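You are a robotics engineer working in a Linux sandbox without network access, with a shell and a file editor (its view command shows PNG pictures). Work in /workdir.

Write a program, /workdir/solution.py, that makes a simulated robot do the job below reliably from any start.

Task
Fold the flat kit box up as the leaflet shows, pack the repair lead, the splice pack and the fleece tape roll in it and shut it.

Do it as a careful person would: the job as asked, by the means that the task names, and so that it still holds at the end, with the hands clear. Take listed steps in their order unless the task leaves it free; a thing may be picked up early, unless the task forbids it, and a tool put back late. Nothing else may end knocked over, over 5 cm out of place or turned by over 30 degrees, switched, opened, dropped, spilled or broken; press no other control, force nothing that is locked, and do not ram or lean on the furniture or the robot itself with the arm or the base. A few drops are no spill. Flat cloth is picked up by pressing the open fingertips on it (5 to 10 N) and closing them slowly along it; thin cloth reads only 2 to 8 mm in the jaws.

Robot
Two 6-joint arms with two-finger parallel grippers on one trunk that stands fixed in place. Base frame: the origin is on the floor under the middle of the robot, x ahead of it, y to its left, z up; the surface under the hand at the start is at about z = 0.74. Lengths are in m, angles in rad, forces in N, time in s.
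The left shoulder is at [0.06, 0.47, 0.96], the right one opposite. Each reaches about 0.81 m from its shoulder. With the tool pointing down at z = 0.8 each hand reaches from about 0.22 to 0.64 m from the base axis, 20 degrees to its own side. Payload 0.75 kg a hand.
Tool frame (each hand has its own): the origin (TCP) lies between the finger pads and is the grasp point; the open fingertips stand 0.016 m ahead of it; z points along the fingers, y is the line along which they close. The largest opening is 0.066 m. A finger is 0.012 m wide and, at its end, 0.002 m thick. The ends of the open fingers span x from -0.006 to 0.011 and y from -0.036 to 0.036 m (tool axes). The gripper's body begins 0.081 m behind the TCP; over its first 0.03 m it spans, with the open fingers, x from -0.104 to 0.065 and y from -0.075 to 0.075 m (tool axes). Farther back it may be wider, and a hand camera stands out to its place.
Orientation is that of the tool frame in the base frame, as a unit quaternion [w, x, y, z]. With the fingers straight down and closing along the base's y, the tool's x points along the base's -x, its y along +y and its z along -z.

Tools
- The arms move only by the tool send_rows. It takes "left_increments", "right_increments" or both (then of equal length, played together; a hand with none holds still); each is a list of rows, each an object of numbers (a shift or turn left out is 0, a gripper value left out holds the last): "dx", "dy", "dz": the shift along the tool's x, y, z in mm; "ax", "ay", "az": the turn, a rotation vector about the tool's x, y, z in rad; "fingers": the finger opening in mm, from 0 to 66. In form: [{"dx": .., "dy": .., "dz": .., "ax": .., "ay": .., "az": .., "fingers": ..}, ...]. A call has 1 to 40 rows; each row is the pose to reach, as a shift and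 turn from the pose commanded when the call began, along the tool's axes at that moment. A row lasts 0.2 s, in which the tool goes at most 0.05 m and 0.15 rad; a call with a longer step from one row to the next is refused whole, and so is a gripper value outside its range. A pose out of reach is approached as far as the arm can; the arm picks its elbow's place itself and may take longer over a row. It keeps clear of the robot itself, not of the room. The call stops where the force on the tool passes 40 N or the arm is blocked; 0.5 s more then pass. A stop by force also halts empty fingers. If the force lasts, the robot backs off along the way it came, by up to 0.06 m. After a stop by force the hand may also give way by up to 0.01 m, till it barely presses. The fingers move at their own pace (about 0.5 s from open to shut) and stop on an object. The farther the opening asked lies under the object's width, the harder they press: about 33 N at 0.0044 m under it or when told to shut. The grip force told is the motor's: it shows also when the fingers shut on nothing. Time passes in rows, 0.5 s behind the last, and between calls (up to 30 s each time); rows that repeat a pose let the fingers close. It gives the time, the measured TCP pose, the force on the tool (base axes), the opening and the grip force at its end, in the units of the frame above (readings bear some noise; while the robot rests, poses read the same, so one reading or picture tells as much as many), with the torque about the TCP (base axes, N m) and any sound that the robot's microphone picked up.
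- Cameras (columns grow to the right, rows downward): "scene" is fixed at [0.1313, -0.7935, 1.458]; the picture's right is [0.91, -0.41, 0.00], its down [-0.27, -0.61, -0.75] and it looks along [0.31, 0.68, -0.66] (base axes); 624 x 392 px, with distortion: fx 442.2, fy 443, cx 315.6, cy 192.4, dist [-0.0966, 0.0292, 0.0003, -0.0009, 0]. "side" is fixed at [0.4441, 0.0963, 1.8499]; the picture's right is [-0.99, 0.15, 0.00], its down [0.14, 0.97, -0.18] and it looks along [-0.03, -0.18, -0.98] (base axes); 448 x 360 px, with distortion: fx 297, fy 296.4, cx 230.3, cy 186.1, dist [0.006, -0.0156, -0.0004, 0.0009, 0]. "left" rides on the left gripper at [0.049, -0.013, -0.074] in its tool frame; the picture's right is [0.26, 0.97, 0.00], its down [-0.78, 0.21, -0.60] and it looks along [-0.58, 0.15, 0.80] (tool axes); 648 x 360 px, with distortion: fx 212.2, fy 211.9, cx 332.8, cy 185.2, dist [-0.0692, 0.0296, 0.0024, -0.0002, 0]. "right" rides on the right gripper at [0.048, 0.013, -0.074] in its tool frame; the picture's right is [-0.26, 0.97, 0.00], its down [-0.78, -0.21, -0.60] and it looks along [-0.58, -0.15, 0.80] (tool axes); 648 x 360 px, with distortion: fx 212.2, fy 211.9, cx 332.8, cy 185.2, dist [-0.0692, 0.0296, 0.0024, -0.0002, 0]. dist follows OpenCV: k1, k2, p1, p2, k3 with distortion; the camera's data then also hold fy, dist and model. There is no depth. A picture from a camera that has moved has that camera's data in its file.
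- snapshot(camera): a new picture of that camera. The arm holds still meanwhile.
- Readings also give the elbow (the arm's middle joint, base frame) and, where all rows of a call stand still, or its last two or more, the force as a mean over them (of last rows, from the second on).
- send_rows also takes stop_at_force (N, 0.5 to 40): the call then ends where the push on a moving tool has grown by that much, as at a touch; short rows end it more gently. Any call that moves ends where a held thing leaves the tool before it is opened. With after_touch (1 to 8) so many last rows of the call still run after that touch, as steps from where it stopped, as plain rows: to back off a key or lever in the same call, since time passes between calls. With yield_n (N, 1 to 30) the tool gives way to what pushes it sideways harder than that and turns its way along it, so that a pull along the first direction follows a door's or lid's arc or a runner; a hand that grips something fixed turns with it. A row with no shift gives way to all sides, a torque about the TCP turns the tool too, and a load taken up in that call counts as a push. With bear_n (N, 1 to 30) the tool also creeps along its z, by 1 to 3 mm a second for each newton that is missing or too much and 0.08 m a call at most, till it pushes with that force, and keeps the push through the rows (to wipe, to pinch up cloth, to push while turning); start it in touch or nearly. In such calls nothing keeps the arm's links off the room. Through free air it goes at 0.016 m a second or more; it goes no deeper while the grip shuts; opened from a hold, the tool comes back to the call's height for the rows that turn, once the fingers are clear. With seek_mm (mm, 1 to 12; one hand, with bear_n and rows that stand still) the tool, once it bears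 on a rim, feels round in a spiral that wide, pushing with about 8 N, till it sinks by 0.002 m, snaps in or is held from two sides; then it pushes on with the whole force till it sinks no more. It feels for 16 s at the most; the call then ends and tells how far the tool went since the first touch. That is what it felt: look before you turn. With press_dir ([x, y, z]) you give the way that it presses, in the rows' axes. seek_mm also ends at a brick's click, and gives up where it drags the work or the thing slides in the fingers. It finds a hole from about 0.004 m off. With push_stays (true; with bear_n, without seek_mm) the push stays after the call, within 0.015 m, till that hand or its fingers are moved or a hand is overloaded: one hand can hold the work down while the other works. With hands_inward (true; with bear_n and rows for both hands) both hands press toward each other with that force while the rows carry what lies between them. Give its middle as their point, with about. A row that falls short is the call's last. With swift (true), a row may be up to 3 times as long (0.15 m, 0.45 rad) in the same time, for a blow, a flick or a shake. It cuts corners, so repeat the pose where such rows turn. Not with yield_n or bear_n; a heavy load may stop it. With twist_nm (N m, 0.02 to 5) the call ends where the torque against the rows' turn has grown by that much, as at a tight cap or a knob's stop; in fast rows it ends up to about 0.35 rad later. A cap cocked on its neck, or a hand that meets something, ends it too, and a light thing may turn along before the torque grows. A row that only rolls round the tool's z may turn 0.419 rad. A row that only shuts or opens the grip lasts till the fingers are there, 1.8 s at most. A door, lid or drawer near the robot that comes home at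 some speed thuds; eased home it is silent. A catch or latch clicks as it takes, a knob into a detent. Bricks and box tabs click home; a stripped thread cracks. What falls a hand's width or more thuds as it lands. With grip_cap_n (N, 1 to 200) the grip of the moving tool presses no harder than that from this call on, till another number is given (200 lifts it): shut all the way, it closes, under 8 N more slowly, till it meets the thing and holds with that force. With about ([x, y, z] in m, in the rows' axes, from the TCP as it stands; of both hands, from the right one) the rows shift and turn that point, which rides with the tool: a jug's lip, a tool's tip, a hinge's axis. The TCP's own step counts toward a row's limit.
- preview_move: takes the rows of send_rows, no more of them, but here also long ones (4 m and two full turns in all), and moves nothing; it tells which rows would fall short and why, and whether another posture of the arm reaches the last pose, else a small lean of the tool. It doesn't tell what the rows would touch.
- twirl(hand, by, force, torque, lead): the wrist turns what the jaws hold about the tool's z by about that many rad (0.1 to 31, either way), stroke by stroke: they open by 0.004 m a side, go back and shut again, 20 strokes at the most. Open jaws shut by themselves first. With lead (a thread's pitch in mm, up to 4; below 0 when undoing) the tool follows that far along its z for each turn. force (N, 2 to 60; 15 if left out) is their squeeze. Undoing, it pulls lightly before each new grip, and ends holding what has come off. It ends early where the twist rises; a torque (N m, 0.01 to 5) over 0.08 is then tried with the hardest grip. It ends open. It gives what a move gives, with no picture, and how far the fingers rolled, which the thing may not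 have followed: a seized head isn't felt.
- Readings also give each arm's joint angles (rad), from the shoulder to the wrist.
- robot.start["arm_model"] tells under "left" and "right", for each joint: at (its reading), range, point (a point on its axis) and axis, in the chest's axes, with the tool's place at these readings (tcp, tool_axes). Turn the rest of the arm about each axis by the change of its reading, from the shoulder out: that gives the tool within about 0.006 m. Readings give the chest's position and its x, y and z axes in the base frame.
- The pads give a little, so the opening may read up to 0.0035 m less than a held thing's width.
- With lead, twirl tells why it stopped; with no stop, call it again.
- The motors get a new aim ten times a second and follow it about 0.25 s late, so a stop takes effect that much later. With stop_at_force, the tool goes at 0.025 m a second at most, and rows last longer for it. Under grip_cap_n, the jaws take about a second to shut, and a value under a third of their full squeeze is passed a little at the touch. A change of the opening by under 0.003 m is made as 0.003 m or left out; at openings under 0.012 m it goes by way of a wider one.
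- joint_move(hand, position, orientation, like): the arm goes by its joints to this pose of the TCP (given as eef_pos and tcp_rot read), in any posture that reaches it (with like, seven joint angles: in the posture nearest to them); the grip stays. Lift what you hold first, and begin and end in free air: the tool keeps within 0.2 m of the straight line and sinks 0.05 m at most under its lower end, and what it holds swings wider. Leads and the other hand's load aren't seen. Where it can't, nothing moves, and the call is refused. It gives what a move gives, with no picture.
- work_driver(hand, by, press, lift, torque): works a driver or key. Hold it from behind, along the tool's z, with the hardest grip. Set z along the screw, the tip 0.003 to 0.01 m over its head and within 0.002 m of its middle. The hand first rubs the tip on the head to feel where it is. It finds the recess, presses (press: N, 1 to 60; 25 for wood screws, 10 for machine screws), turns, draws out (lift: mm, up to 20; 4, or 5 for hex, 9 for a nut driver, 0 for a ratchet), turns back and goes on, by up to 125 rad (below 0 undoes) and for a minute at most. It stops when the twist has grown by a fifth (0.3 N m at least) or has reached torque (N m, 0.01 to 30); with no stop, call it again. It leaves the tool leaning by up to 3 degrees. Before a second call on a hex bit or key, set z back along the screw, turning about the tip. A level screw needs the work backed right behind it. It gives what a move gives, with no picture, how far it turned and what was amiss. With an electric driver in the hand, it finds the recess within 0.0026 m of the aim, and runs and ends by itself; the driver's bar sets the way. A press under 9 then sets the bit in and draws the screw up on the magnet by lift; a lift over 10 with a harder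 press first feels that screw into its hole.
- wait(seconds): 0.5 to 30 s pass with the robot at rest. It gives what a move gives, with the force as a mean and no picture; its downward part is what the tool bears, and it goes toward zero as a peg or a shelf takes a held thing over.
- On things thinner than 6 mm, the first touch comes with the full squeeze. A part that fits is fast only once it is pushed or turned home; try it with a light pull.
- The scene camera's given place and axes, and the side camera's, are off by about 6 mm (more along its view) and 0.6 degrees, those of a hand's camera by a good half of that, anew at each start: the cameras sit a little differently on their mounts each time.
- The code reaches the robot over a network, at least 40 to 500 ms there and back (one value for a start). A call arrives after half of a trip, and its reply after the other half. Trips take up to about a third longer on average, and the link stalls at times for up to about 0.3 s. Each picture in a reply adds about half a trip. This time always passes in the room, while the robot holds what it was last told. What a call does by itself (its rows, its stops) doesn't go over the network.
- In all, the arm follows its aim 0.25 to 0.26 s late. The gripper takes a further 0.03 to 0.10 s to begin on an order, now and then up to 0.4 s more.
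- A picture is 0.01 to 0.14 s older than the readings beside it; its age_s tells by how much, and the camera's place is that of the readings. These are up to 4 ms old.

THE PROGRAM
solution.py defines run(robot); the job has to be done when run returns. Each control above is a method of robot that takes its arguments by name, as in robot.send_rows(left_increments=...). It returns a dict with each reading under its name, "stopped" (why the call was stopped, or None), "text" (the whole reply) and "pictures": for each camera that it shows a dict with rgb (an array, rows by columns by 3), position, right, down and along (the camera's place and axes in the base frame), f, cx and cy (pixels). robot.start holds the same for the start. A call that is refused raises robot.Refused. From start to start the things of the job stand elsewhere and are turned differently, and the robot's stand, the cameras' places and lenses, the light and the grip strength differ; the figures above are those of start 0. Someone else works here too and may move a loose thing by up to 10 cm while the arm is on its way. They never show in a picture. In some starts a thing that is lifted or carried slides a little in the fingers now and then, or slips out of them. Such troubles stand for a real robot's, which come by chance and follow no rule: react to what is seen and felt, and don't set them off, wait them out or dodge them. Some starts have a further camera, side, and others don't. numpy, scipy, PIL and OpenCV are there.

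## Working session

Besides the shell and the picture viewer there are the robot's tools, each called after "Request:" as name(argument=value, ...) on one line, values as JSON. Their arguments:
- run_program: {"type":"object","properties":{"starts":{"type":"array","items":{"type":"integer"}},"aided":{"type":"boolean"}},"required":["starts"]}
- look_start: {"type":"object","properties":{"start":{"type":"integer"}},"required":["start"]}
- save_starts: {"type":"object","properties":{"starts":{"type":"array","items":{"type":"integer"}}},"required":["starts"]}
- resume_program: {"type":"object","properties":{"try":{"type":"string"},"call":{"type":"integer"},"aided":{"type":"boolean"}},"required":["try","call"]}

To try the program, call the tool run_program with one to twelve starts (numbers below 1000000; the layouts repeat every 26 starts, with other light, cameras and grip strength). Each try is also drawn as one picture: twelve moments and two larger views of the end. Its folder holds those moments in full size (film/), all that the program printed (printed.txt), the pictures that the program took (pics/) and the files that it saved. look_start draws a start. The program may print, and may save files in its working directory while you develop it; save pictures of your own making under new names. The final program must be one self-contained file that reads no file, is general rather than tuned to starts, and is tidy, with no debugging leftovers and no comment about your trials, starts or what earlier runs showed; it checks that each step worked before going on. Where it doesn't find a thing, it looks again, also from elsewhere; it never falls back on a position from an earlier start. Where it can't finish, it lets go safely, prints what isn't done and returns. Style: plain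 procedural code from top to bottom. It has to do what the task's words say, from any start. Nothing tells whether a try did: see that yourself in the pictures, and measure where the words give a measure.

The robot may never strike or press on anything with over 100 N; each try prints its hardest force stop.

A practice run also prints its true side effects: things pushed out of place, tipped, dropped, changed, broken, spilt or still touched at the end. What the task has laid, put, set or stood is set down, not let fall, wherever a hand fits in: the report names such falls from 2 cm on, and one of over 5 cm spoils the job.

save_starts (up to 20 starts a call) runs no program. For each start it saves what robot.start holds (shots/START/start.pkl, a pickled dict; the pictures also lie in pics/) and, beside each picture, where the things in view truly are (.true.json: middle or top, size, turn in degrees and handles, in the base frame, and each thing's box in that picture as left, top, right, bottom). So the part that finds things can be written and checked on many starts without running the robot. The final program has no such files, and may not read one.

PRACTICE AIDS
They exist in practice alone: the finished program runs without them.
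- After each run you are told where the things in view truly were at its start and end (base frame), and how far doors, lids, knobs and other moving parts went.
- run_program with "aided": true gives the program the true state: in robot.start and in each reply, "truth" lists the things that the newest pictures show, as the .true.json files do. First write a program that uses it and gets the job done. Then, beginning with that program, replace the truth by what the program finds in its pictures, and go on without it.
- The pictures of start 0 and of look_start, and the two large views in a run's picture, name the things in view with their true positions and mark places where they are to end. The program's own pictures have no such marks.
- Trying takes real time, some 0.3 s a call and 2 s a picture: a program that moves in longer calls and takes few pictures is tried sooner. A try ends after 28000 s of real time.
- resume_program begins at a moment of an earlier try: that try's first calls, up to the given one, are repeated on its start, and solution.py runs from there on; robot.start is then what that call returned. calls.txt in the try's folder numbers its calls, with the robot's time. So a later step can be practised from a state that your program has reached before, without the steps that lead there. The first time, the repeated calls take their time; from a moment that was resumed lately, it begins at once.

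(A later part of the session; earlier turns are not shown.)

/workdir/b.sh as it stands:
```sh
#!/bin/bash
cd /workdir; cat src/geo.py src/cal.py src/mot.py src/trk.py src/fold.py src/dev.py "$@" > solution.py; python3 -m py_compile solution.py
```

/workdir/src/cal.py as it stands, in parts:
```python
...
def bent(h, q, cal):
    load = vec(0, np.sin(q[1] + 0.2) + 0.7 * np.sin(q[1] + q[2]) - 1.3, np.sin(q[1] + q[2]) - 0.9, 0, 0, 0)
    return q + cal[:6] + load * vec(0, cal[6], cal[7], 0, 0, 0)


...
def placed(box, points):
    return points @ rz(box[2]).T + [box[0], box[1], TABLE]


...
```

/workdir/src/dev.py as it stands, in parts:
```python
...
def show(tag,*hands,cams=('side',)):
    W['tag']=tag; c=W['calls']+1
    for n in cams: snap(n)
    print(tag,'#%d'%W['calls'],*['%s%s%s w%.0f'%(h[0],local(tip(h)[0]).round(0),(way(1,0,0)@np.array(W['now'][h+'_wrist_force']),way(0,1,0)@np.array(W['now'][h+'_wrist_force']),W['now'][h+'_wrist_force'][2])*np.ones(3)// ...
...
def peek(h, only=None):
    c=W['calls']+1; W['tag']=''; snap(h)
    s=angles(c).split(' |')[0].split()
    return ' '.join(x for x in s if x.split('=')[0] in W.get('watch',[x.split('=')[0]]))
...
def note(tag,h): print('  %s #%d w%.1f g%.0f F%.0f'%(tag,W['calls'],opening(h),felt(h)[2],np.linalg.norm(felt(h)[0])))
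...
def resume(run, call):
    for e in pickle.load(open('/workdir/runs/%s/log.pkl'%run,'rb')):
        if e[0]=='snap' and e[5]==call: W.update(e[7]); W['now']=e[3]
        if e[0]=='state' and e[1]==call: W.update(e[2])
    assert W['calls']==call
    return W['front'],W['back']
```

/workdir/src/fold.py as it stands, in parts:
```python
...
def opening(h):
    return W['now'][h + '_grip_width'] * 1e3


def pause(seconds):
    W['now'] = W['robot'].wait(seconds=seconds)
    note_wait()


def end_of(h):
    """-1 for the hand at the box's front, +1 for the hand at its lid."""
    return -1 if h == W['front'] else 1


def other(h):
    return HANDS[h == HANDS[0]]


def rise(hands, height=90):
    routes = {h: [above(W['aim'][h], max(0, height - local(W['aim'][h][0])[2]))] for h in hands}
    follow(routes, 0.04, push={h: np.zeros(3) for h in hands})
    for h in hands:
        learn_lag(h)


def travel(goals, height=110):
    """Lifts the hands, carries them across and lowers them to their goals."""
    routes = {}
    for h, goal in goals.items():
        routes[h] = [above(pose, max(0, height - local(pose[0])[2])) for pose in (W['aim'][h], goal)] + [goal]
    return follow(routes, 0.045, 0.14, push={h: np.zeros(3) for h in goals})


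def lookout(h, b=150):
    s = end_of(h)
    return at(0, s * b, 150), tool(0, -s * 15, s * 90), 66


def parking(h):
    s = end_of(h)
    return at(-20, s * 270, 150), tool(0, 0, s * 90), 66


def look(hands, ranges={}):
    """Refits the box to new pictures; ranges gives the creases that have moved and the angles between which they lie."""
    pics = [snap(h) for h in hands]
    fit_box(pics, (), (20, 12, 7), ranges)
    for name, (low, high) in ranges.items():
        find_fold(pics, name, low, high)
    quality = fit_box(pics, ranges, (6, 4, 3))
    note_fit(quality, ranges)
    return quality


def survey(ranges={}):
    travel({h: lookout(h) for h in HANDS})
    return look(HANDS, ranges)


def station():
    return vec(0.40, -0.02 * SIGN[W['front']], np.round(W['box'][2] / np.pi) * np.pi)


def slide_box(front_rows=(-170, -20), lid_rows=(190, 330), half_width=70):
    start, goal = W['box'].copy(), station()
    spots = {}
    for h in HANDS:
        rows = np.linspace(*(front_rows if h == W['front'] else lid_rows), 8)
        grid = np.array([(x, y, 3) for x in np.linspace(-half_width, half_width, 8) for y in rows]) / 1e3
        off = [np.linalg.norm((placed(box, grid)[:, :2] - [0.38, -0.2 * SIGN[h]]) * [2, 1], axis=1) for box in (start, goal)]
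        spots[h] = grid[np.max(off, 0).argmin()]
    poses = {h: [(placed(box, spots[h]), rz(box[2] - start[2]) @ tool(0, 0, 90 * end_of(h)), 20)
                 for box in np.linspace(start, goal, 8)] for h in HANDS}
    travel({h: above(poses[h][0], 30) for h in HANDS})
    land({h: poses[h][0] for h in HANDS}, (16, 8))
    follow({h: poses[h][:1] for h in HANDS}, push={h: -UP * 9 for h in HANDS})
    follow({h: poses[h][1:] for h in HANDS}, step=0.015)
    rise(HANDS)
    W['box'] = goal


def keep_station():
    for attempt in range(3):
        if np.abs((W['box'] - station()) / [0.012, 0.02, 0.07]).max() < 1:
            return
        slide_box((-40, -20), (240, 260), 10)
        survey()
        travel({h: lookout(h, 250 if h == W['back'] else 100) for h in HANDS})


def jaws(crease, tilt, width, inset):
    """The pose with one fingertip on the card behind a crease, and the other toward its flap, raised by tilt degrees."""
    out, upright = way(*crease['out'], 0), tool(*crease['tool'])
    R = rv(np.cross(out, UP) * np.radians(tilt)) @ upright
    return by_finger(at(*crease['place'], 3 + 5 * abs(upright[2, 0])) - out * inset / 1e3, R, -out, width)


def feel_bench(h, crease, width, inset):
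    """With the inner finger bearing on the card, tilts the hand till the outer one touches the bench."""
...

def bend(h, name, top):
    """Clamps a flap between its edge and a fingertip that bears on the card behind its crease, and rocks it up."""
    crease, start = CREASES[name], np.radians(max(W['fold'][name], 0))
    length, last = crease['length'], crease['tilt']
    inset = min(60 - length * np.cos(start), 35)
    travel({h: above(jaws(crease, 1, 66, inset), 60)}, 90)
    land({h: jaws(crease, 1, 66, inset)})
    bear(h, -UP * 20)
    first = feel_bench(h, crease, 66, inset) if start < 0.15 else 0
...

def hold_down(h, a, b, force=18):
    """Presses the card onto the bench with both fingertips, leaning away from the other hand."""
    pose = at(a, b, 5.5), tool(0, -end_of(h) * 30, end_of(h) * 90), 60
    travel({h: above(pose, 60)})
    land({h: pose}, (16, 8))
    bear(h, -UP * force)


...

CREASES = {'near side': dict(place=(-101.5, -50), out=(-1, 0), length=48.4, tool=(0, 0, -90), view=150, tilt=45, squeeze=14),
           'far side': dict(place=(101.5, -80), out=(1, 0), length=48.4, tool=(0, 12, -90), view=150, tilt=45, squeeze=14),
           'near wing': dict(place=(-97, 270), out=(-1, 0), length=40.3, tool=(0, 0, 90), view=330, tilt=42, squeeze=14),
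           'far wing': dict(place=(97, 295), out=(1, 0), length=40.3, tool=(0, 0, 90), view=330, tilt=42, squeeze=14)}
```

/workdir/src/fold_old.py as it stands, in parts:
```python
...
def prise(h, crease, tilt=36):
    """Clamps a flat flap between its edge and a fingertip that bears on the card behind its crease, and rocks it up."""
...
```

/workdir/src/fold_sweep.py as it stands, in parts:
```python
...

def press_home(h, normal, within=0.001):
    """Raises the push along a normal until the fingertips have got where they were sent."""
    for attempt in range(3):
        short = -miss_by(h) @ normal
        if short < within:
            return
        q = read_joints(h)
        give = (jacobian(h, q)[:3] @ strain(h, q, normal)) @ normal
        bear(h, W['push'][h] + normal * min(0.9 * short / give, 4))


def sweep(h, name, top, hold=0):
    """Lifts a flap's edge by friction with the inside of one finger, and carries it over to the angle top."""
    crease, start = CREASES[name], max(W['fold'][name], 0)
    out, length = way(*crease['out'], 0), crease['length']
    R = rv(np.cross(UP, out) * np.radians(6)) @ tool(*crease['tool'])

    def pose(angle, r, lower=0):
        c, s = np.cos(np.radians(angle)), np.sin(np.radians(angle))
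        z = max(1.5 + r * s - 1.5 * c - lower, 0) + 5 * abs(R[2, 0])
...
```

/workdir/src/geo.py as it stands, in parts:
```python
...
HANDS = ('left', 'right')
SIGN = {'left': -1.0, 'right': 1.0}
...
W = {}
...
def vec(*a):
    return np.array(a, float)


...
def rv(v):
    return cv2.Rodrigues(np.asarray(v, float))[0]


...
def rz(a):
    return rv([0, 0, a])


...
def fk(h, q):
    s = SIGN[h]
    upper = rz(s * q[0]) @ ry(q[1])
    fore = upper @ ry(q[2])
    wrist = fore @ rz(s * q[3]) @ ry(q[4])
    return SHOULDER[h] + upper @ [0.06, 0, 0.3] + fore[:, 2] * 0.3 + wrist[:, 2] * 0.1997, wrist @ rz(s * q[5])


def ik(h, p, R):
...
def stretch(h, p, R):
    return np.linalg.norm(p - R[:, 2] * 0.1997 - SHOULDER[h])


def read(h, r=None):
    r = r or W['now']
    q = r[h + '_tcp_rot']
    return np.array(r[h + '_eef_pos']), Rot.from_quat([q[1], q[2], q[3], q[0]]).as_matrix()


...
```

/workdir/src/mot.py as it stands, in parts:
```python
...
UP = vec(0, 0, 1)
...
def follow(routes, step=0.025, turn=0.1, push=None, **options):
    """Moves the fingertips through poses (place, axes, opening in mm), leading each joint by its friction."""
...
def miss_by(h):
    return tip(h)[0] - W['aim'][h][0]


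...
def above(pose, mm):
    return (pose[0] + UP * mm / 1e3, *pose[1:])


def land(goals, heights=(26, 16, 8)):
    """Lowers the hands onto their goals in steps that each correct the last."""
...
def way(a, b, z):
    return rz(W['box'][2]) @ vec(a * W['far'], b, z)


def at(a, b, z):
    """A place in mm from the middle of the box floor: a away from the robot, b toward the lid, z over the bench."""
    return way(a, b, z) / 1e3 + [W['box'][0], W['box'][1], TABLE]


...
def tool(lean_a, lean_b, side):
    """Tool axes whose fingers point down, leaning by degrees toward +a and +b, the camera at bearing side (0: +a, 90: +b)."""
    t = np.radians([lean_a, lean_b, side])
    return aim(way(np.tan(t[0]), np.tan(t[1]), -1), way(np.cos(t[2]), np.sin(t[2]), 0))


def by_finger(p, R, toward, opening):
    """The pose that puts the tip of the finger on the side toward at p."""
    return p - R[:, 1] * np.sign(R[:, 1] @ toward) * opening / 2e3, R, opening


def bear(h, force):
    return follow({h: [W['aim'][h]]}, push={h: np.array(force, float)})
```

Request:
resume_program(try="029_start0", call=35, aided=true)

```text
start 0: the program ran to its end; ended at 723 s after 395 calls; force stops 0; side effects: none; picture: runs/042_start0/film.png
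truly, at the start (base frame, m): flat kit box middle [0.423, -0.054, 0.741], turned -179.0 degrees; repair lead middle [0.415, 0.324, 0.75], turned -129.0 degrees; flat kit box inside top [0.423, -0.056, 0.743], turned -179.0 degrees; splice pack middle [0.558, 0.316, 0.751], turned 127.0 degrees; fleece tape roll middle [0.518, -0.493, 0.749], turned 78.0 degrees; flat kit box inner wall middle [0.42, 0.126, 0.741], turned to 0.0 degrees (shut 90.0, open 0.0); flat kit box wall top middle [0.42, 0.099, 0.741], turned to -0.0 degrees (shut 90.0, open 0.0); flat kit box front wall middle [0.421, 0.072, 0.741], turned to -0.0 degrees (shut 90.0, open 0.0); flat kit box right front ear middle [0.295, 0.071, 0.741], turned to -0.0 degrees (shut 90.0, open 0.0); flat kit box left front ear middle [0.546, 0.076, 0.741], turned to -0.0 degrees (shut 90.0, open 0.0); flat kit box right back ear middle [0.3, -0.182, 0.741], turned to 0.0 degrees (shut 90.0, open 0.0); flat kit box right side middle [0.297, -0.057, 0.741], turned to 0.0 degrees (shut 90.0, open 0.0); flat kit box back wall middle [0.426, -0.18, 0.741], turned to -0.0 degrees (shut 90.0, open 0.0); flat kit box right lid wing middle [0.312, -0.306, 0.741], turned to 0.0 degrees (shut 90.0, open 0.0); flat kit box left side middle [0.549, -0.052, 0.741], turned to 0.0 degrees (shut 90.0, open 0.0); flat kit box lid middle [0.428, -0.3, 0.741], turned to 0.0 degrees (shut 90.0, open 0.0)
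truly, at the end (base frame, m): flat kit box middle [0.378, 0.015, 0.742], turned 179.0 degrees; repair lead middle [0.415, 0.324, 0.75], turned -129.0 degrees; flat kit box inside top [0.378, 0.014, 0.743], turned 179.0 degrees; splice pack middle [0.558, 0.316, 0.751], turned 127.0 degrees; fleece tape roll middle [0.518, -0.493, 0.749], turned 78.0 degrees; flat kit box front wall middle [0.38, 0.141, 0.742], turned to 0.0 degrees (shut 90.0, open 0.0); flat kit box lid flap middle [0.372, -0.347, 0.742], turned to 0.3 degrees (shut 90.0, open 0.0); flat kit box wall top middle [0.38, 0.169, 0.742], turned to -0.1 degrees (shut 90.0, open 0.0); flat kit box left front ear middle [0.487, 0.141, 0.765], turned to 0.1 degrees (shut 90.0, open 0.0); flat kit box inner wall middle [0.381, 0.195, 0.742], turned to 0.0 degrees (shut 90.0, open 0.0); flat kit box lid middle [0.374, -0.231, 0.741], turned to 0.0 degrees (shut 90.0, open 0.0); flat kit box left side middle [0.485, 0.014, 0.765], turned to 75.3 degrees (shut 90.0, open 0.0); flat kit box right front ear middle [0.254, 0.145, 0.742], turned to 0.1 degrees (shut 90.0, open 0.0); flat kit box left lid wing middle [0.489, -0.236, 0.742], turned to 0.3 degrees (shut 90.0, open 0.0); flat kit box right lid wing middle [0.258, -0.232, 0.742], turned to 0.5 degrees (shut 90.0, open 0.0); flat kit box right side middle [0.252, 0.018, 0.742], turned to 0.1 degrees (shut 90.0, open 0.0)
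truly, parts that move: flat kit box inner wall turns from 90 (shut) to 0 (open) degrees: 0 at the start, 0 to 0.1 on the way, 0 at the end; flat kit box wall top turns from 90 (shut) to 0 (open) degrees: -0 at the start, -0.1 to -0 on the way, -0.1 at the end; flat kit box front wall turns from 90 (shut) to 0 (open) degrees: -0 at the start, -0 to 0.3 on the way, 0 at the end; flat kit box right front ear turns from 90 (shut) to 0 (open) degrees: -0 at the start, -0 to 0.2 on the way, 0.1 at the end; flat kit box left front ear turns from 90 (shut) to 0 (open) degrees: -0 at the start, -0 to 0.2 on the way, 0.1 at the end; flat kit box right back ear turns from 90 (shut) to 0 (open) degrees: 0 at the start, 0 to 0.2 on the way, 0.2 at the end; flat kit box right side turns from 90 (shut) to 0 (open) degrees: 0 at the start, 0 to 0.1 on the way, 0.1 at the end; flat kit box back wall turns from 90 (shut) to 0 (open) degrees: -0 at the start, -0 to -0 on the way, -0 at the end
 #182 q0.67 374 14 184.4 d10 1 -0.6 fasi 67/111?
fit #192 q0.63 386 20 182.9 d9 3 -0.1
fit #203 q0.63 392 19 182.0 d9 3 0.0
  bend 0 56.3  #211 w50.8 g0 F23
  bend 14 27.4  #212 w32.2 g6 F20
  bend 24 30.1  #213 w27.0 g4 F16
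  bend 35 25.2  #214 w26.0 g1 F14
  bend 45 25.2 Fs=127 #216 w24.8 g0 F29
fit #221 q0.71 387 19 182.8 d10 2 -0.2 fasi 76/127?
True
fit #232 q0.63 390 17 182.1 d9 1 0.1
  bench -2.2 #244 w65.4 g0 F24
  bend -2 59.0  #245 w61.7 g7 F22
  bend 13 60.9  #246 w55.2 g0 F17
  bend 23 53.7  #247 w47.4 g0 F15
  bend 32 45.2  #248 w39.4 g0 F14
  bend 42 36.6 Fs=76 #250 w30.7 g0 F22
fit #254 q0.61 390 18 182.0 d10 2 -0.0 fawi 0/0
  bench -2.5 #266 w65.4 g0 F27
  bend -2 59.0  #267 w58.6 g9 F19
  bend 13 57.8  #268 w51.8 g0 F16
  bend 23 50.3  #269 w44.6 g0 F15
  bend 32 42.4  #270 w36.3 g0 F12
  bend 42 33.5 Fs=76 #272 w28.8 g0 F26
fit #276 q0.60 387 17 181.7 d8 2 0.7 fawi 0/0
fit #286 q0.62 392 19 181.1 d9 2 0.1
  bench -2.5 #299 w65.4 g0 F25
  bend -2 59.0  #300 w59.5 g7 F22
  bend 13 58.7  #301 w53.9 g0 F17
  bend 23 52.4  #302 w45.9 g0 F17
  bend 32 43.7  #303 w37.8 g0 F13
  bend 42 35.0 Fs=76 #305 w28.8 g0 F23
fit #309 q0.62 392 20 180.9 d11 3 -0.1 fawi 0/0
  bench -2.8 #322 w65.7 g0 F22
  bend -3 59.0  #323 w55.5 g8 F13
  bend 13 54.7  #324 w48.0 g0 F15
  bend 23 46.5  #325 w40.9 g0 F15
  bend 32 38.7  #326 w32.9 g0 F12
  bend 42 30.1 Fs=76 #328 w24.5 g0 F23
fit #332 q0.62 387 20 180.3 d10 3 0.3 fawi 1/0
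fit #342 q0.63 392 19 180.2 d8 1 0.2
  bench -2.5 #355 w66.0 g0 F29
  bend -2 59.0  #356 w61.7 g10 F21
  bend 13 60.9  #357 w54.6 g0 F15
  bend 23 53.1  #358 w47.1 g0 F15
  bend 32 44.9  #359 w38.7 g0 F13
  bend 42 35.9 Fs=75 #361 w30.1 g0 F24
fit #365 q0.64 393 20 180.1 d10 3 0.1 fawi -0/0
  bench -2.5 #377 w65.7 g0 F26
  bend -2 59.0  #378 w59.5 g10 F20
  bend 13 58.7  #379 w52.7 g0 F15
  bend 23 51.2  #380 w45.0 g0 F14
  bend 32 42.8  #381 w37.2 g0 F13
  bend 42 34.4 Fs=75 #383 w26.7 g0 F23
fit #387 q0.62 392 20 179.8 d10 3 -0.2 fawi 1/0
  bench -2.2 #398 w65.7 g0 F25
  bend -2 59.0  #399 w60.1 g7 F20
  bend 13 59.3  #400 w53.9 g0 F15
  bend 23 52.4  #401 w46.5 g0 F15
  bend 32 44.3  #402 w39.1 g0 F11
  bend 42 36.3 Fs=75 #404 w31.0 g0 F25
fit #408 q0.61 391 19 179.7 d9 3 0.7 fawi 0/0
  bench -2.5 #420 w65.4 g0 F24
  bend -2 59.0  #421 w56.7 g8 F20
  bend 13 55.9  #422 w49.9 g0 F16
  bend 23 48.4  #423 w42.2 g0 F15
  bend 32 40.0  #424 w34.1 g0 F13
  bend 42 31.3 Fs=75 #426 w26.4 g0 F22
fit #430 q0.61 387 18 179.4 d9 3 0.4 fawi 0/0
False
```

```bash
cd /workdir && head -c 1500 $(ls -d runs/* | tail -1)/printed.txt
```

```text
  bench -2.2 #47 w65.7 g0 F29
  bend -2 59.0  #48 w55.5 g8 F32
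  bend 14 55.1  #49 w51.2 g0 F22
  bend 24 50.4  #50 w43.4 g0 F22
  bend 35 42.2  #51 w34.4 g0 F19
  bend 45 32.8  #53 w25.7 g0 F21
fit #57 q0.70 400 18 180.7 d9 3 -0.3 fasi 1/0?
  bench -2.2 #68 w65.7 g0 F27
  bend -2 59.0  #69 w57.3 g6 F29
  bend 14 56.9  #70 w56.4 g6 F23
  bend 24 55.6  #71 w49.6 g0 F19
  bend 35 48.4  #72 w41.8 g0 F17
  bend 45 40.2 Fs=4 #74 w32.5 g0 F20
fit #78 q0.69 398 19 181.3 d10 3 0.3 fasi 5/4?
  bench -1.8 #88 w66.0 g0 F36
  bend -2 59.1  #89 w58.6 g7 F26
  bend 14 58.0  #90 w57.3 g7 F21
  bend 24 56.3  #91 w55.2 g6 F20
  bend 35 53.8  #92 w47.4 g0 F18
  bend 45 45.7 Fs=14 #94 w38.7 g0 F26
fit #98 q0.69 391 19 182.2 d9 2 0.2 fasi 16/14?
  bend 0 59.4  #105 w60.1 g8 F27
  bend 14 58.8  #106 w57.3 g7 F23
  bend 24 55.7  #107 w55.2 g5 F21
  bend 35 53.2  #108 w49.0 g3 F10
  bend 45 46.6 Fs=24 #110 w40.6 g0 F23
fit #114 q0.71 380 18 184.1 d9 3 0.1 fasi 25/24?
fit #124 q0.62 388 17 182.7 d9 2 -0.3
  bend 0 59.7  #132 w58.0 g5 F25
  bend 14 55.7  #133 w51.8 g6 F22
  bend 24 49.3  #134 w46.8 g5 F20
  bend 35 43.7  #135 w40.9 g10 F12
  bend 45 37.4 Fs=68 #137 w40.6 g8 F26
  bend 45 34.6 Fs=68 #139 w40.6 g9 F25
fit #143 q0.68 374 17 184.5 d9 3 -0.5 fasi 35/68?
fit #153 q0.61 387 16 182.8 d10 2 -0.2
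fit #164 q0.63 389 17 182.2 d9 2 0.2
  bend 0 60.0  #172 w55.8 g5 F22
  bend 14 51.6  #173 w46.8 g0 F23
  bend 24 42.4  #174 w39.4 g4 F19
  bend 35 34.0  #175 w28.5 g6 F14
  bend 45 22.2 Fs=111 #177 w
```

```bash
cd /workdir
python3 - <<'EOF'
s=open('src/fold.py').read(); o=open('src/fold_sweep.py').read()
a=s.index('def bend('); b=s.index('def hold_down')
new='''def prise(h, name):
    """Clamps a flat flap between its edge and a fingertip that bears on the card behind its crease, and rocks it up."""
    crease, start = CREASES[name], np.radians(max(W['fold'][name], 0))
    length = crease['length']
    inset = 60 - length * np.cos(start)
    travel({h: above(jaws(crease, 1, 66, inset), 60), other(h): parking(other(h))}, 90)
    land({h: jaws(crease, 1, 66, inset)})
    bear(h, -UP * 20)
    first, slack = feel_bench(h, crease, 66, inset), 0
    for tilts in ([first] * 7, np.r_[np.linspace(first, 2, 4), np.linspace(4, 20, 8)], np.linspace(23, 44, 8)):
        widths = inset * np.cos(np.radians(tilts)) + np.sqrt(length ** 2 - (inset * np.sin(np.radians(tilts))) ** 2) + slack
        follow({h: [(*jaws(crease, tilt, width, inset)[:2], width - 14) for tilt, width in zip(tilts, widths)]}, grip_cap_n=15)
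        slack += opening(h) - widths[-1] - 1
        note('prise %.0f %.1f' % (tilts[-1], slack), h)
        if slack < -inset - 9:
            break
    follow({h: [jaws(crease, tilts[-1] * 0.8, width, inset) for width in np.linspace(opening(h), 66, 4)]}, push={h: -UP * 7})
    rise([h], 70)


'''+o[o.index('def press_home'):o.index('def sweep')]+'''def sweep(h, name, top):
    """Takes a raised flap's edge with the inside of one finger, and carries it over to the angle top."""
    crease, start = CREASES[name], W['fold'][name]
    out, length, (a, b) = way(*crease['out'], 0), crease['length'], crease['sweep']
    R = rv(np.cross(UP, out) * np.radians(6)) @ tool(0, -end_of(h) * 28, end_of(h) * 90)

    def pose(angle, r, lower=0):
        c, s = np.cos(np.radians(angle)), np.sin(np.radians(angle))
        return by_finger(at(a, b, max(1.5 + r * s - 1.5 * c - lower, 0.5) + 2.4) + out * (r * c + 1.5 * s) / 1e3, R, out, 66)

    def normal(angle):
        return UP * np.cos(np.radians(angle)) - out * np.sin(np.radians(angle))
    first = pose(start, length, 15)
    clear = (first[0] + out * (0.008 + start / 1e4), R, 66)
    travel({h: above(clear, 45)}, 80)
    land({h: clear}, (20, 9))
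    if start < 55:
        follow({h: [first]}, step=0.004, push={h: -out * 8})
        follow({h: [pose(t, length, 12) for t in np.arange(start, 55, 6)]}, step=0.008, push={h: UP * 2 - out * 8})
        note('lift %s' % peek(other(h)), h)
    for low, high in ((55, 80), (80, 110), (110, 140), (140, 180)):
        angles = np.linspace(low, min(high, top), 5)[1:]
        if low < top and start < high:
            follow({h: [pose(t, length - 12) for t in angles]}, step=0.008, push={h: normal(angles.mean()) * 4})
    press_home(h, normal(top))
    note('top %s' % peek(other(h)), h)
    pause(10)
    back = [pose(t, length - 12) for t in np.arange(top - 15, top * 0.6 - 25, -15)]
    follow({h: back + [(back[-1][0] + out * 0.012, R, 66)]}, push={h: np.zeros(3)})
    rise([h], 70)


def crease_up(h, name, top, enough):
    """Bends a flap far over, so that it springs back to the angle wanted."""
    crease = CREASES[name]
    for attempt in range(10):
        if W['fold'][name] > enough:
            return True
        keep_station(crease['out'][0])
        if W['fold'][name] < 11:
            prise(h, name)
        else:
            travel({h: parking(h)})
            hold_down(other(h), 0, crease['sweep'][1] - end_of(h) * 45, 20)
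            sweep(h, name, top)
            rise([other(h)])
        travel({h: lookout(h, crease['view']), other(h): lookout(other(h), 300 - crease['view'])})
        look(HANDS, {name: (0, 110)})
    return False


'''
s=s[:a]+new+s[b:]
a=s.index('CREASES = {')
s=s[:a]+'''CREASES = {'near side': dict(place=(-101.5, -50), sweep=(-101.5, -50), out=(-1, 0), length=48.4, tool=(0, 0, -90), view=150),
           'far side': dict(place=(101.5, -60), sweep=(101.5, -50), out=(1, 0), length=48.4, tool=(0, 8, -90), view=150),
           'near wing': dict(place=(-97, 260), sweep=(-97, 225), out=(-1, 0), length=40.3, tool=(0, 0, 90), view=300),
           'far wing': dict(place=(97, 260), sweep=(97, 225), out=(1, 0), length=40.3, tool=(0, 0, 90), view=300)}
'''
s=s.replace("vec(0.40, -0.02 * SIGN","vec(0.40, -0.06 * SIGN")
a=s.index('def slide_box'); b=s.index('def jaws')
s=s[:a]+'''def slide_box(front_rows=(-170, -20), lid_rows=(190, 330), half_width=70):
    """Slides the blank to its station under both hands' fingertips."""
    start, goal = W['box'].copy(), station()
    spots = {}
    for h in HANDS:
        rows = np.linspace(*(front_rows if h == W['front'] else lid_rows), 8)
        grid = np.array([(x, y, 3) for x in np.linspace(-half_width, half_width, 8) for y in rows]) / 1e3
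        off = [np.linalg.norm((placed(box, grid)[:, :2] - [0.38, -0.2 * SIGN[h]]) * [2, 1], axis=1) for box in (start, goal)]
        spots[h] = grid[np.max(off, 0).argmin()]
    poses = {h: [(placed(box, spots[h]), rz(box[2] - start[2]) @ tool(0, 0, 90 * end_of(h)), 20)
                 for box in np.linspace(start, goal, 8)] for h in HANDS}
    travel({h: above(poses[h][0], 30) for h in HANDS})
    land({h: poses[h][0] for h in HANDS}, (16, 8))
    follow({h: poses[h][:1] for h in HANDS}, push={h: -UP * 9 for h in HANDS})
    offsets = {h: miss_by(h) for h in HANDS}
    follow({h: poses[h][1:] for h in HANDS}, step=0.015)
    follow({h: [(poses[h][-1][0] + (offsets[h] - miss_by(h)) * [1, 1, 0], None, None)] for h in HANDS}, step=0.005)
    rise(HANDS)
    W['box'] = goal


def keep_station(side=0):
    """Slides the blank back where it has crept too far for work on that side."""
    for attempt in range(3):
        if np.abs((W['box'] - station() + [0.015 * side, 0, 0]) / [0.012 + 0.013 * abs(side), 0.02, 0.07]).max() < 1:
            return
        slide_box((-40, -20), (240, 260), 10)
        survey()


'''+s[b:]
s=s.replace("tool(0, -end_of(h) * 30, end_of(h) * 90), 60","tool(0, -end_of(h) * 35, end_of(h) * 90), 60")
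open('src/fold.py','w').write(s)
EOF
cat > src/e24.py <<'EOF'
def main():
    F,L=resume('039_start0',325)
    W['watch']=['Nlw','Flw']
    print(crease_up(L,'near wing',155,85))
    print(crease_up(L,'far wing',155,85))
    show('end',cams=('side','scene'))
EOF
./b.sh src/e24.py
```

```text
(no output)
```

Request:
resume_program(try="039_start0", call=325, aided=true)

```text
start 0: the program ran to its end; ended at 877 s after 186 calls; force stops 8, the hardest at 46 N; side effects: none; picture: runs/043_start0/film.png
truly, at the start (base frame, m): flat kit box middle [0.423, -0.054, 0.741], turned -179.0 degrees; repair lead middle [0.415, 0.324, 0.75], turned -129.0 degrees; flat kit box inside top [0.423, -0.056, 0.743], turned -179.0 degrees; splice pack middle [0.558, 0.316, 0.751], turned 127.0 degrees; fleece tape roll middle [0.518, -0.493, 0.749], turned 78.0 degrees; flat kit box inner wall middle [0.42, 0.126, 0.741], turned to 0.0 degrees (shut 90.0, open 0.0); flat kit box wall top middle [0.42, 0.099, 0.741], turned to -0.0 degrees (shut 90.0, open 0.0); flat kit box front wall middle [0.421, 0.072, 0.741], turned to -0.0 degrees (shut 90.0, open 0.0); flat kit box right front ear middle [0.295, 0.071, 0.741], turned to -0.0 degrees (shut 90.0, open 0.0); flat kit box left front ear middle [0.546, 0.076, 0.741], turned to -0.0 degrees (shut 90.0, open 0.0); flat kit box right back ear middle [0.3, -0.182, 0.741], turned to 0.0 degrees (shut 90.0, open 0.0); flat kit box right side middle [0.297, -0.057, 0.741], turned to 0.0 degrees (shut 90.0, open 0.0); flat kit box back wall middle [0.426, -0.18, 0.741], turned to -0.0 degrees (shut 90.0, open 0.0); flat kit box right lid wing middle [0.312, -0.306, 0.741], turned to 0.0 degrees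 (shut 90.0, open 0.0); flat kit box left side middle [0.549, -0.052, 0.741], turned to 0.0 degrees (shut 90.0, open 0.0); flat kit box lid middle [0.428, -0.3, 0.741], turned to 0.0 degrees (shut 90.0, open 0.0)
truly, at the end (base frame, m): flat kit box middle [0.37, 0.082, 0.742], turned -179.0 degrees; repair lead middle [0.415, 0.324, 0.75], turned -129.0 degrees; flat kit box inside top [0.37, 0.08, 0.743], turned -179.0 degrees; splice pack middle [0.558, 0.316, 0.751], turned 127.0 degrees; fleece tape roll middle [0.518, -0.493, 0.749], turned 78.0 degrees; flat kit box wall top middle [0.368, 0.18, 0.79], turned to 79.8 degrees (shut 90.0, open 0.0); flat kit box lid middle [0.375, -0.165, 0.741], turned to 0.0 degrees (shut 90.0, open 0.0); flat kit box lid flap middle [0.378, -0.281, 0.742], turned to 0.7 degrees (shut 90.0, open 0.0); flat kit box inner wall middle [0.368, 0.176, 0.767], turned to 99.2 degrees (shut 90.0, open 0.0); flat kit box left side middle [0.472, 0.084, 0.766], turned to 88.7 degrees (shut 90.0, open 0.0); flat kit box left lid wing middle [0.47, -0.166, 0.76], turned to 97.5 degrees (shut 90.0, open 0.0); flat kit box right side middle [0.269, 0.08, 0.766], turned to 90.6 degrees (shut 90.0, open 0.0); flat kit box right lid wing middle [0.279, -0.17, 0.76], turned to 92.1 degrees (shut 90.0, open 0.0); flat kit box left back ear middle [0.447, -0.018, 0.766], turned to 83.5 degrees (shut 90.0, open 0.0); flat kit box right back ear middle [0.298, -0.021, 0.765], turned to 83.3 degrees (shut 90.0, open 0.0); flat kit box back wall middle [0.373, -0.044, 0.742], turned to -0.0 degrees (shut 90.0, open 0.0)
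truly, parts that move: flat kit box inner wall turns from 90 (shut) to 0 (open) degrees: 0 at the start, 0 to 108.9 on the way, 99.2 at the end; flat kit box wall top turns from 90 (shut) to 0 (open) degrees: -0 at the start, -0 to 80.1 on the way, 79.8 at the end; flat kit box front wall turns from 90 (shut) to 0 (open) degrees: -0 at the start, -0 to 90.5 on the way, 89.5 at the end; flat kit box right front ear turns from 90 (shut) to 0 (open) degrees: -0 at the start, -0 to -0 on the way, -0 at the end; flat kit box left front ear turns from 90 (shut) to 0 (open) degrees: -0 at the start, -0 to 89.6 on the way, 89.6 at the end; flat kit box right back ear turns from 90 (shut) to 0 (open) degrees: 0 at the start, 0 to 83.7 on the way, 83.3 at the end; flat kit box right side turns from 90 (shut) to 0 (open) degrees: 0 at the start, 0 to 91 on the way, 90.6 at the end; flat kit box back wall turns from 90 (shut) to 0 (open) degrees: -0 at the start, -0.7 to -0 on the way, -0 at the end
fit #336 q0.58 401 57 179.5 d7 2 0.5
  bench -4.8 #355 w66.0 g0 F9
  prise -5 -2.3 #356 w58.6 g13 F25
  prise 20 -6.5 #357 w52.7 g13 F31
  call 358 stopped in row 7 (right hand): force at 40 N 
  prise 44 -9.7 #358 w43.4 g0 F12
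fit #363 q0.61 405 59 181.1 d4 1 1.1 newi 17/20
  call 365 stopped in row 7 (left hand): force at 40 N  (hand on the other arm)
  resync [-40. -33.  18. -29. -26.  35.] #371 w65.7 g0 F4
  lift Nlw=49 #376 w66.0 g1 F13
  top Nlw=152 #381 w66.0 g1 F15
fit #388 q0.65 405 65 180.6 d6 0 0.6 newi 94/92
True
  bench -2.2 #399 w65.7 g0 F26
  prise -2 -1.5 #400 w59.5 g13 F23
  prise 20 -16.4 #401 w42.8 g0 F18
  prise 44 -33.9 #402 w19.2 g0 F19
fit #407 q0.67 401 66 179.8 d5 2 0.8 fawi 10/8
  bench -1.8 #417 w65.7 g0 F23
  prise -2 -2.1 #418 w59.5 g12 F23
  prise 20 -15.8 #419 w44.0 g4 F18
  prise 44 -32.9 #420 w20.5 g0 F19
fit #425 q0.48 390 70 177.9 d6 1 1.9 fawi 61/11
  call 427 stopped in row 7 (left hand): force at 40 N  (hand on the other arm)
  resync [-39.  -4.  14.  -3.  -5.  -0.] #434 w65.7 g0 F14
  top Flw=11 Nlw=92 #440 w65.7 g0 F6
fit #447 q0.62 387 76 176.3 d6 0 0.3 fawi 15/11
  call 450 stopped in row 2 (left hand): force at 40 N  (hand on the other arm)
  resync [-1. 38.  0. 16. -7. -6.] #450 w59.8 g0 F24
  call 451 stopped in row 5 (left hand): force at 40 N  (hand on the other arm)
  resync [ -1.  38. -31.   4.  -5.  -4.] #451 w59.8 g0 F3
  call 453 stopped in row 2 (left hand): force at 40 N  (hand on the other arm)
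  call 455 stopped in row 2 (right hand): force at 46 N 
  lift Flw=8 Nlw=92 #460 w66.0 g0 F18
  top Flw=8 Nlw=92 #465 w66.0 g0 F6
fit #472 q0.30 373 126 179.4 d25 -12 -3.6 fawi 14/8
fit #483 q0.69 382 79 182.5 d8 2 -0.5
  call 485 stopped in row 10 (left hand): force at 40 N  (hand on the other arm)
  resync [-36.  12.   5. -21.  -8.  13.] #491 w65.7 g0 F16
  lift Flw=36 Nlw=92 #496 w66.0 g1 F27
  top Flw=156 Nlw=92 #502 w66.0 g1 F11
fit #509 q0.66 378 81 181.6 d8 -1 0.6 fawi 97/98
True
end #511 Fbe=84 Flw=98 Fs=89 Nbe=83 Nlw=92 Ns=91 in=99 top=80 |370 82 742 -179 t0
```

```bash
cd /workdir
cat >> src/dev.py <<'EOF'
def _cloud():
    pts=[]
    for (x0,x1),(y0,y1),(z0,z1) in [((-28,28),(-76,76),(-105,-72)),((25,61),(-25,25),(-92,-70)),((-115,-40),(-23,23),(-152,-92)),((-35,35),(-35,35),(-230,-105)),((-26,26),(-50,50),(-72,-45)),((-8,12),(-36,36),(-45,16))]:
        g=np.stack(np.meshgrid(*[np.linspace(a,b,int((b-a)/14)+2) for a,b in ((x0,x1),(y0,y1),(z0,z1))]),-1).reshape(-1,3)
        pts.append(g[(g==[x0,y0,z0]).any(1)|(g==[x1,y1,z1]).any(1)])
    return np.vstack(pts)/1e3
CLOUD=_cloud(); _send=send
def send(paths,**o):
    from scipy.spatial import cKDTree
    n=max(map(len,paths.values())); worst=1
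    def real(h,p,R): return fk(h,bent(h,ik(h,p,R),W['cal'][h]))
    for i in list(range(0,n,3))+[n-1]:
        P=[real(h,*(paths[h][min(i,len(paths[h])-1)][:2] if h in paths else W['cmd'][h])) for h in HANDS]
        if np.linalg.norm(P[0][0]-P[1][0])<0.3:
            worst=min(worst,cKDTree(P[0][0]+CLOUD@P[0][1].T).query(P[1][0]+CLOUD@P[1][1].T,distance_upper_bound=0.03)[0].min())
    if worst<0.016: print('  NEAR %.0f call %d'%(worst*1e3,W['calls']+1))
    far=max(stretch(h,*x[:2]) for h in paths for x in paths[h])
    if far>0.597: print('  STRETCH %.3f call %d'%(far,W['calls']+1))
    return _send(paths,**o)
EOF
python3 - <<'EOF'
s=open('src/fold.py').read()
a=s.index('def lookout'); b=s.index('def look(')
s=s[:a]+'''def lookout(h, b=0, apart=150):
    """A pose from which the hand's camera sees the box around b, and that leaves the other hand room there."""
    s = end_of(h)
    return at(0, b + s * apart, 150), tool(0, -s * 15, s * 90), 66


'''+s[b:]
s=s.replace('''def survey(ranges={}):
    travel({h: lookout(h) for h in HANDS})''','''def survey(ranges={}, b=0):
    travel({h: lookout(h, b) for h in HANDS})''')
s=s.replace("-0.06 * SIGN[W['front']]","-W['station'] * SIGN[W['front']]")
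s=s.replace("other(h): parking(other(h))}, 90)","other(h): lookout(other(h), crease['place'][1], 300)}, 90)")
s=s.replace("np.linspace(23, 44, 8)):","np.linspace(23, 40, 7)):")
s=s.replace("for tilt, width in zip(tilts, widths)]}, grip_cap_n=15)","for tilt, width in zip(tilts, widths)]},\n               push={h: -UP * (20 if tilts[0] < 20 else 14)}, grip_cap_n=15)")
s=s.replace("    R = rv(np.cross(UP, out) * np.radians(6)) @ tool(0, -end_of(h) * 28, end_of(h) * 90)\n","    R = tool(*crease['lean'])\n")
s=s.replace("0.5) + 2.4) + out","0.5) + 5 * abs(R[2, 0])) + out")
a=s.index("        if W['fold'][name] < 11:"); b=s.index('def hold_down')
s=s[:a]+'''        if W['fold'][name] < 11:
            prise(h, name)
            most = 36
        else:
            travel({h: lookout(h, crease['hold'], 230)})
            hold_down(other(h), 0, crease['hold'], 20)
            sweep(h, name, top)
            travel({h: lookout(h, crease['hold'], 230)}, 70)
            most = 110
        survey({name: (0, most)}, crease['view'])
    return False


'''+s[b:]
a=s.index('CREASES = {')
s=s[:a]+'''CREASES = {
    'near side': dict(out=(-1, 0), length=48.4, place=(-101.5, -50), tool=(0, 0, -90), sweep=(-101.5, -50), lean=(7, 28, -90), hold=-5, view=0),
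    'far side': dict(out=(1, 0), length=48.4, place=(101.5, -60), tool=(0, 8, -90), sweep=(101.5, -50), lean=(-7, 28, -90), hold=-5, view=0),
    'near wing': dict(out=(-1, 0), length=40.3, place=(-97, 260), tool=(0, 0, 90), sweep=(-97, 250), lean=(7, -28, 90), hold=200, view=190),
    'far wing': dict(out=(1, 0), length=40.3, place=(97, 260), tool=(0, 0, 90), sweep=(97, 250), lean=(-7, -28, 90), hold=200, view=190),
    'flap': dict(out=(0, 1), length=42, place=(0, 342.7), tool=(0, 0, 180), sweep=(0, 342.7), lean=(0, -18, 180), hold=225, view=240)}
'''
open('src/fold.py','w').write(s)
EOF
cat > src/e25.py <<'EOF'
def main():
    F,L=resume('043_start0',509); W['station']=0.12
    W['watch']=['flap','lid','bw']
    print(crease_up(L,'flap',105,50))
    show('end',cams=('side','scene'))
EOF
./b.sh src/e25.py
```

```text
(no output)
```

Request:
resume_program(try="043_start0", call=509, aided=true)

```text
start 0: the program ran to its end; ended at 976 s after 58 calls; force stops 8, the hardest at 46 N; side effects: none; picture: runs/044_start0/film.png
truly, at the start (base frame, m): flat kit box middle [0.423, -0.054, 0.741], turned -179.0 degrees; repair lead middle [0.415, 0.324, 0.75], turned -129.0 degrees; flat kit box inside top [0.423, -0.056, 0.743], turned -179.0 degrees; splice pack middle [0.558, 0.316, 0.751], turned 127.0 degrees; fleece tape roll middle [0.518, -0.493, 0.749], turned 78.0 degrees; flat kit box inner wall middle [0.42, 0.126, 0.741], turned to 0.0 degrees (shut 90.0, open 0.0); flat kit box wall top middle [0.42, 0.099, 0.741], turned to -0.0 degrees (shut 90.0, open 0.0); flat kit box front wall middle [0.421, 0.072, 0.741], turned to -0.0 degrees (shut 90.0, open 0.0); flat kit box right front ear middle [0.295, 0.071, 0.741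], turned to -0.0 degrees (shut 90.0, open 0.0); flat kit box left front ear middle [0.546, 0.076, 0.741], turned to -0.0 degrees (shut 90.0, open 0.0); flat kit box right back ear middle [0.3, -0.182, 0.741], turned to 0.0 degrees (shut 90.0, open 0.0); flat kit box right side middle [0.297, -0.057, 0.741], turned to 0.0 degrees (shut 90.0, open 0.0); flat kit box back wall middle [0.426, -0.18, 0.741], turned to -0.0 degrees (shut 90.0, open 0.0); flat kit box right lid wing middle [0.312, -0.306, 0.741], turned to 0.0 degrees (shut 90.0, open 0.0); flat kit box left side middle [0.549, -0.052, 0.741], turned to 0.0 degrees (shut 90.0, open 0.0); flat kit box lid middle [0.428, -0.3, 0.741], turned to 0.0 degrees (shut 90.0, open 0.0)
truly, at the end (base frame, m): flat kit box middle [0.387, 0.134, 0.742], turned -179.0 degrees; repair lead middle [0.415, 0.324, 0.75], turned -129.0 degrees; flat kit box inside top [0.387, 0.132, 0.743], turned -179.0 degrees; splice pack middle [0.558, 0.316, 0.751], turned 127.0 degrees; fleece tape roll middle [0.518, -0.493, 0.749], turned 78.0 degrees; flat kit box lid flap middle [0.391, -0.218, 0.759], turned to 63.8 degrees (shut 90.0, open 0.0); flat kit box left back ear middle [0.463, 0.033, 0.766], turned to 83.3 degrees (shut 90.0, open 0.0); flat kit box right back ear middle [0.313, 0.031, 0.765], turned to 83.2 degrees (shut 90.0, open 0.0); flat kit box back wall middle [0.388, 0.008, 0.742], turned to -0.0 degrees (shut 90.0, open 0.0); flat kit box left side middle [0.489, 0.135, 0.766], turned to 88.7 degrees (shut 90.0, open 0.0); flat kit box right side middle [0.285, 0.132, 0.766], turned to 90.4 degrees (shut 90.0, open 0.0); flat kit box lid middle [0.39, -0.113, 0.741], turned to 0.0 degrees (shut 90.0, open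 0.0); flat kit box left lid wing middle [0.484, -0.115, 0.76], turned to 97.4 degrees (shut 90.0, open 0.0); flat kit box right lid wing middle [0.293, -0.117, 0.76], turned to 92.1 degrees (shut 90.0, open 0.0); flat kit box wall top middle [0.385, 0.232, 0.79], turned to 79.8 degrees (shut 90.0, open 0.0); flat kit box inner wall middle [0.385, 0.228, 0.767], turned to 99.2 degrees (shut 90.0, open 0.0)
truly, parts that move: flat kit box inner wall turns from 90 (shut) to 0 (open) degrees: 0 at the start, 0 to 99.4 on the way, 99.2 at the end; flat kit box wall top turns from 90 (shut) to 0 (open) degrees: -0 at the start, -0 to 79.8 on the way, 79.8 at the end; flat kit box front wall turns from 90 (shut) to 0 (open) degrees: -0 at the start, -0 to 89.5 on the way, 89.5 at the end; flat kit box right front ear turns from 90 (shut) to 0 (open) degrees: -0 at the start, -0 to -0 on the way, -0 at the end; flat kit box left front ear turns from 90 (shut) to 0 (open) degrees: -0 at the start, -0 to 89.6 on the way, 89.6 at the end; flat kit box right back ear turns from 90 (shut) to 0 (open) degrees: 0 at the start, 0 to 83.7 on the way, 83.2 at the end; flat kit box right side turns from 90 (shut) to 0 (open) degrees: 0 at the start, 0 to 91 on the way, 90.4 at the end; flat kit box back wall turns from 90 (shut) to 0 (open) degrees: -0 at the start, -0.6 to -0 on the way, -0 at the end
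fit #520 q0.69 397 118 180.8 d9 2 -0.2
  bench -2.8 #533 w65.4 g0 F13
  prise -3 -7.7 #534 w53.3 g13 F24
  prise 20 -8.7 #535 w50.8 g14 F37
  prise 40 -25.4 #536 w29.8 g0 F22
fit #541 q0.75 397 130 181.1 d8 2 0.1 fl 15/16
  lift flap=51 #554 w66.0 g0 F13
  top flap=106 #558 w66.0 g0 F11
fit #565 q0.67 396 137 180.7 d9 3 -0.3 fl 60/64
True
end #567 Fbe=83 Flw=97 Fs=89 Nbe=83 Nlw=92 Ns=90 flap=64 in=99 top=80 |387 134 742 -179 t0
```

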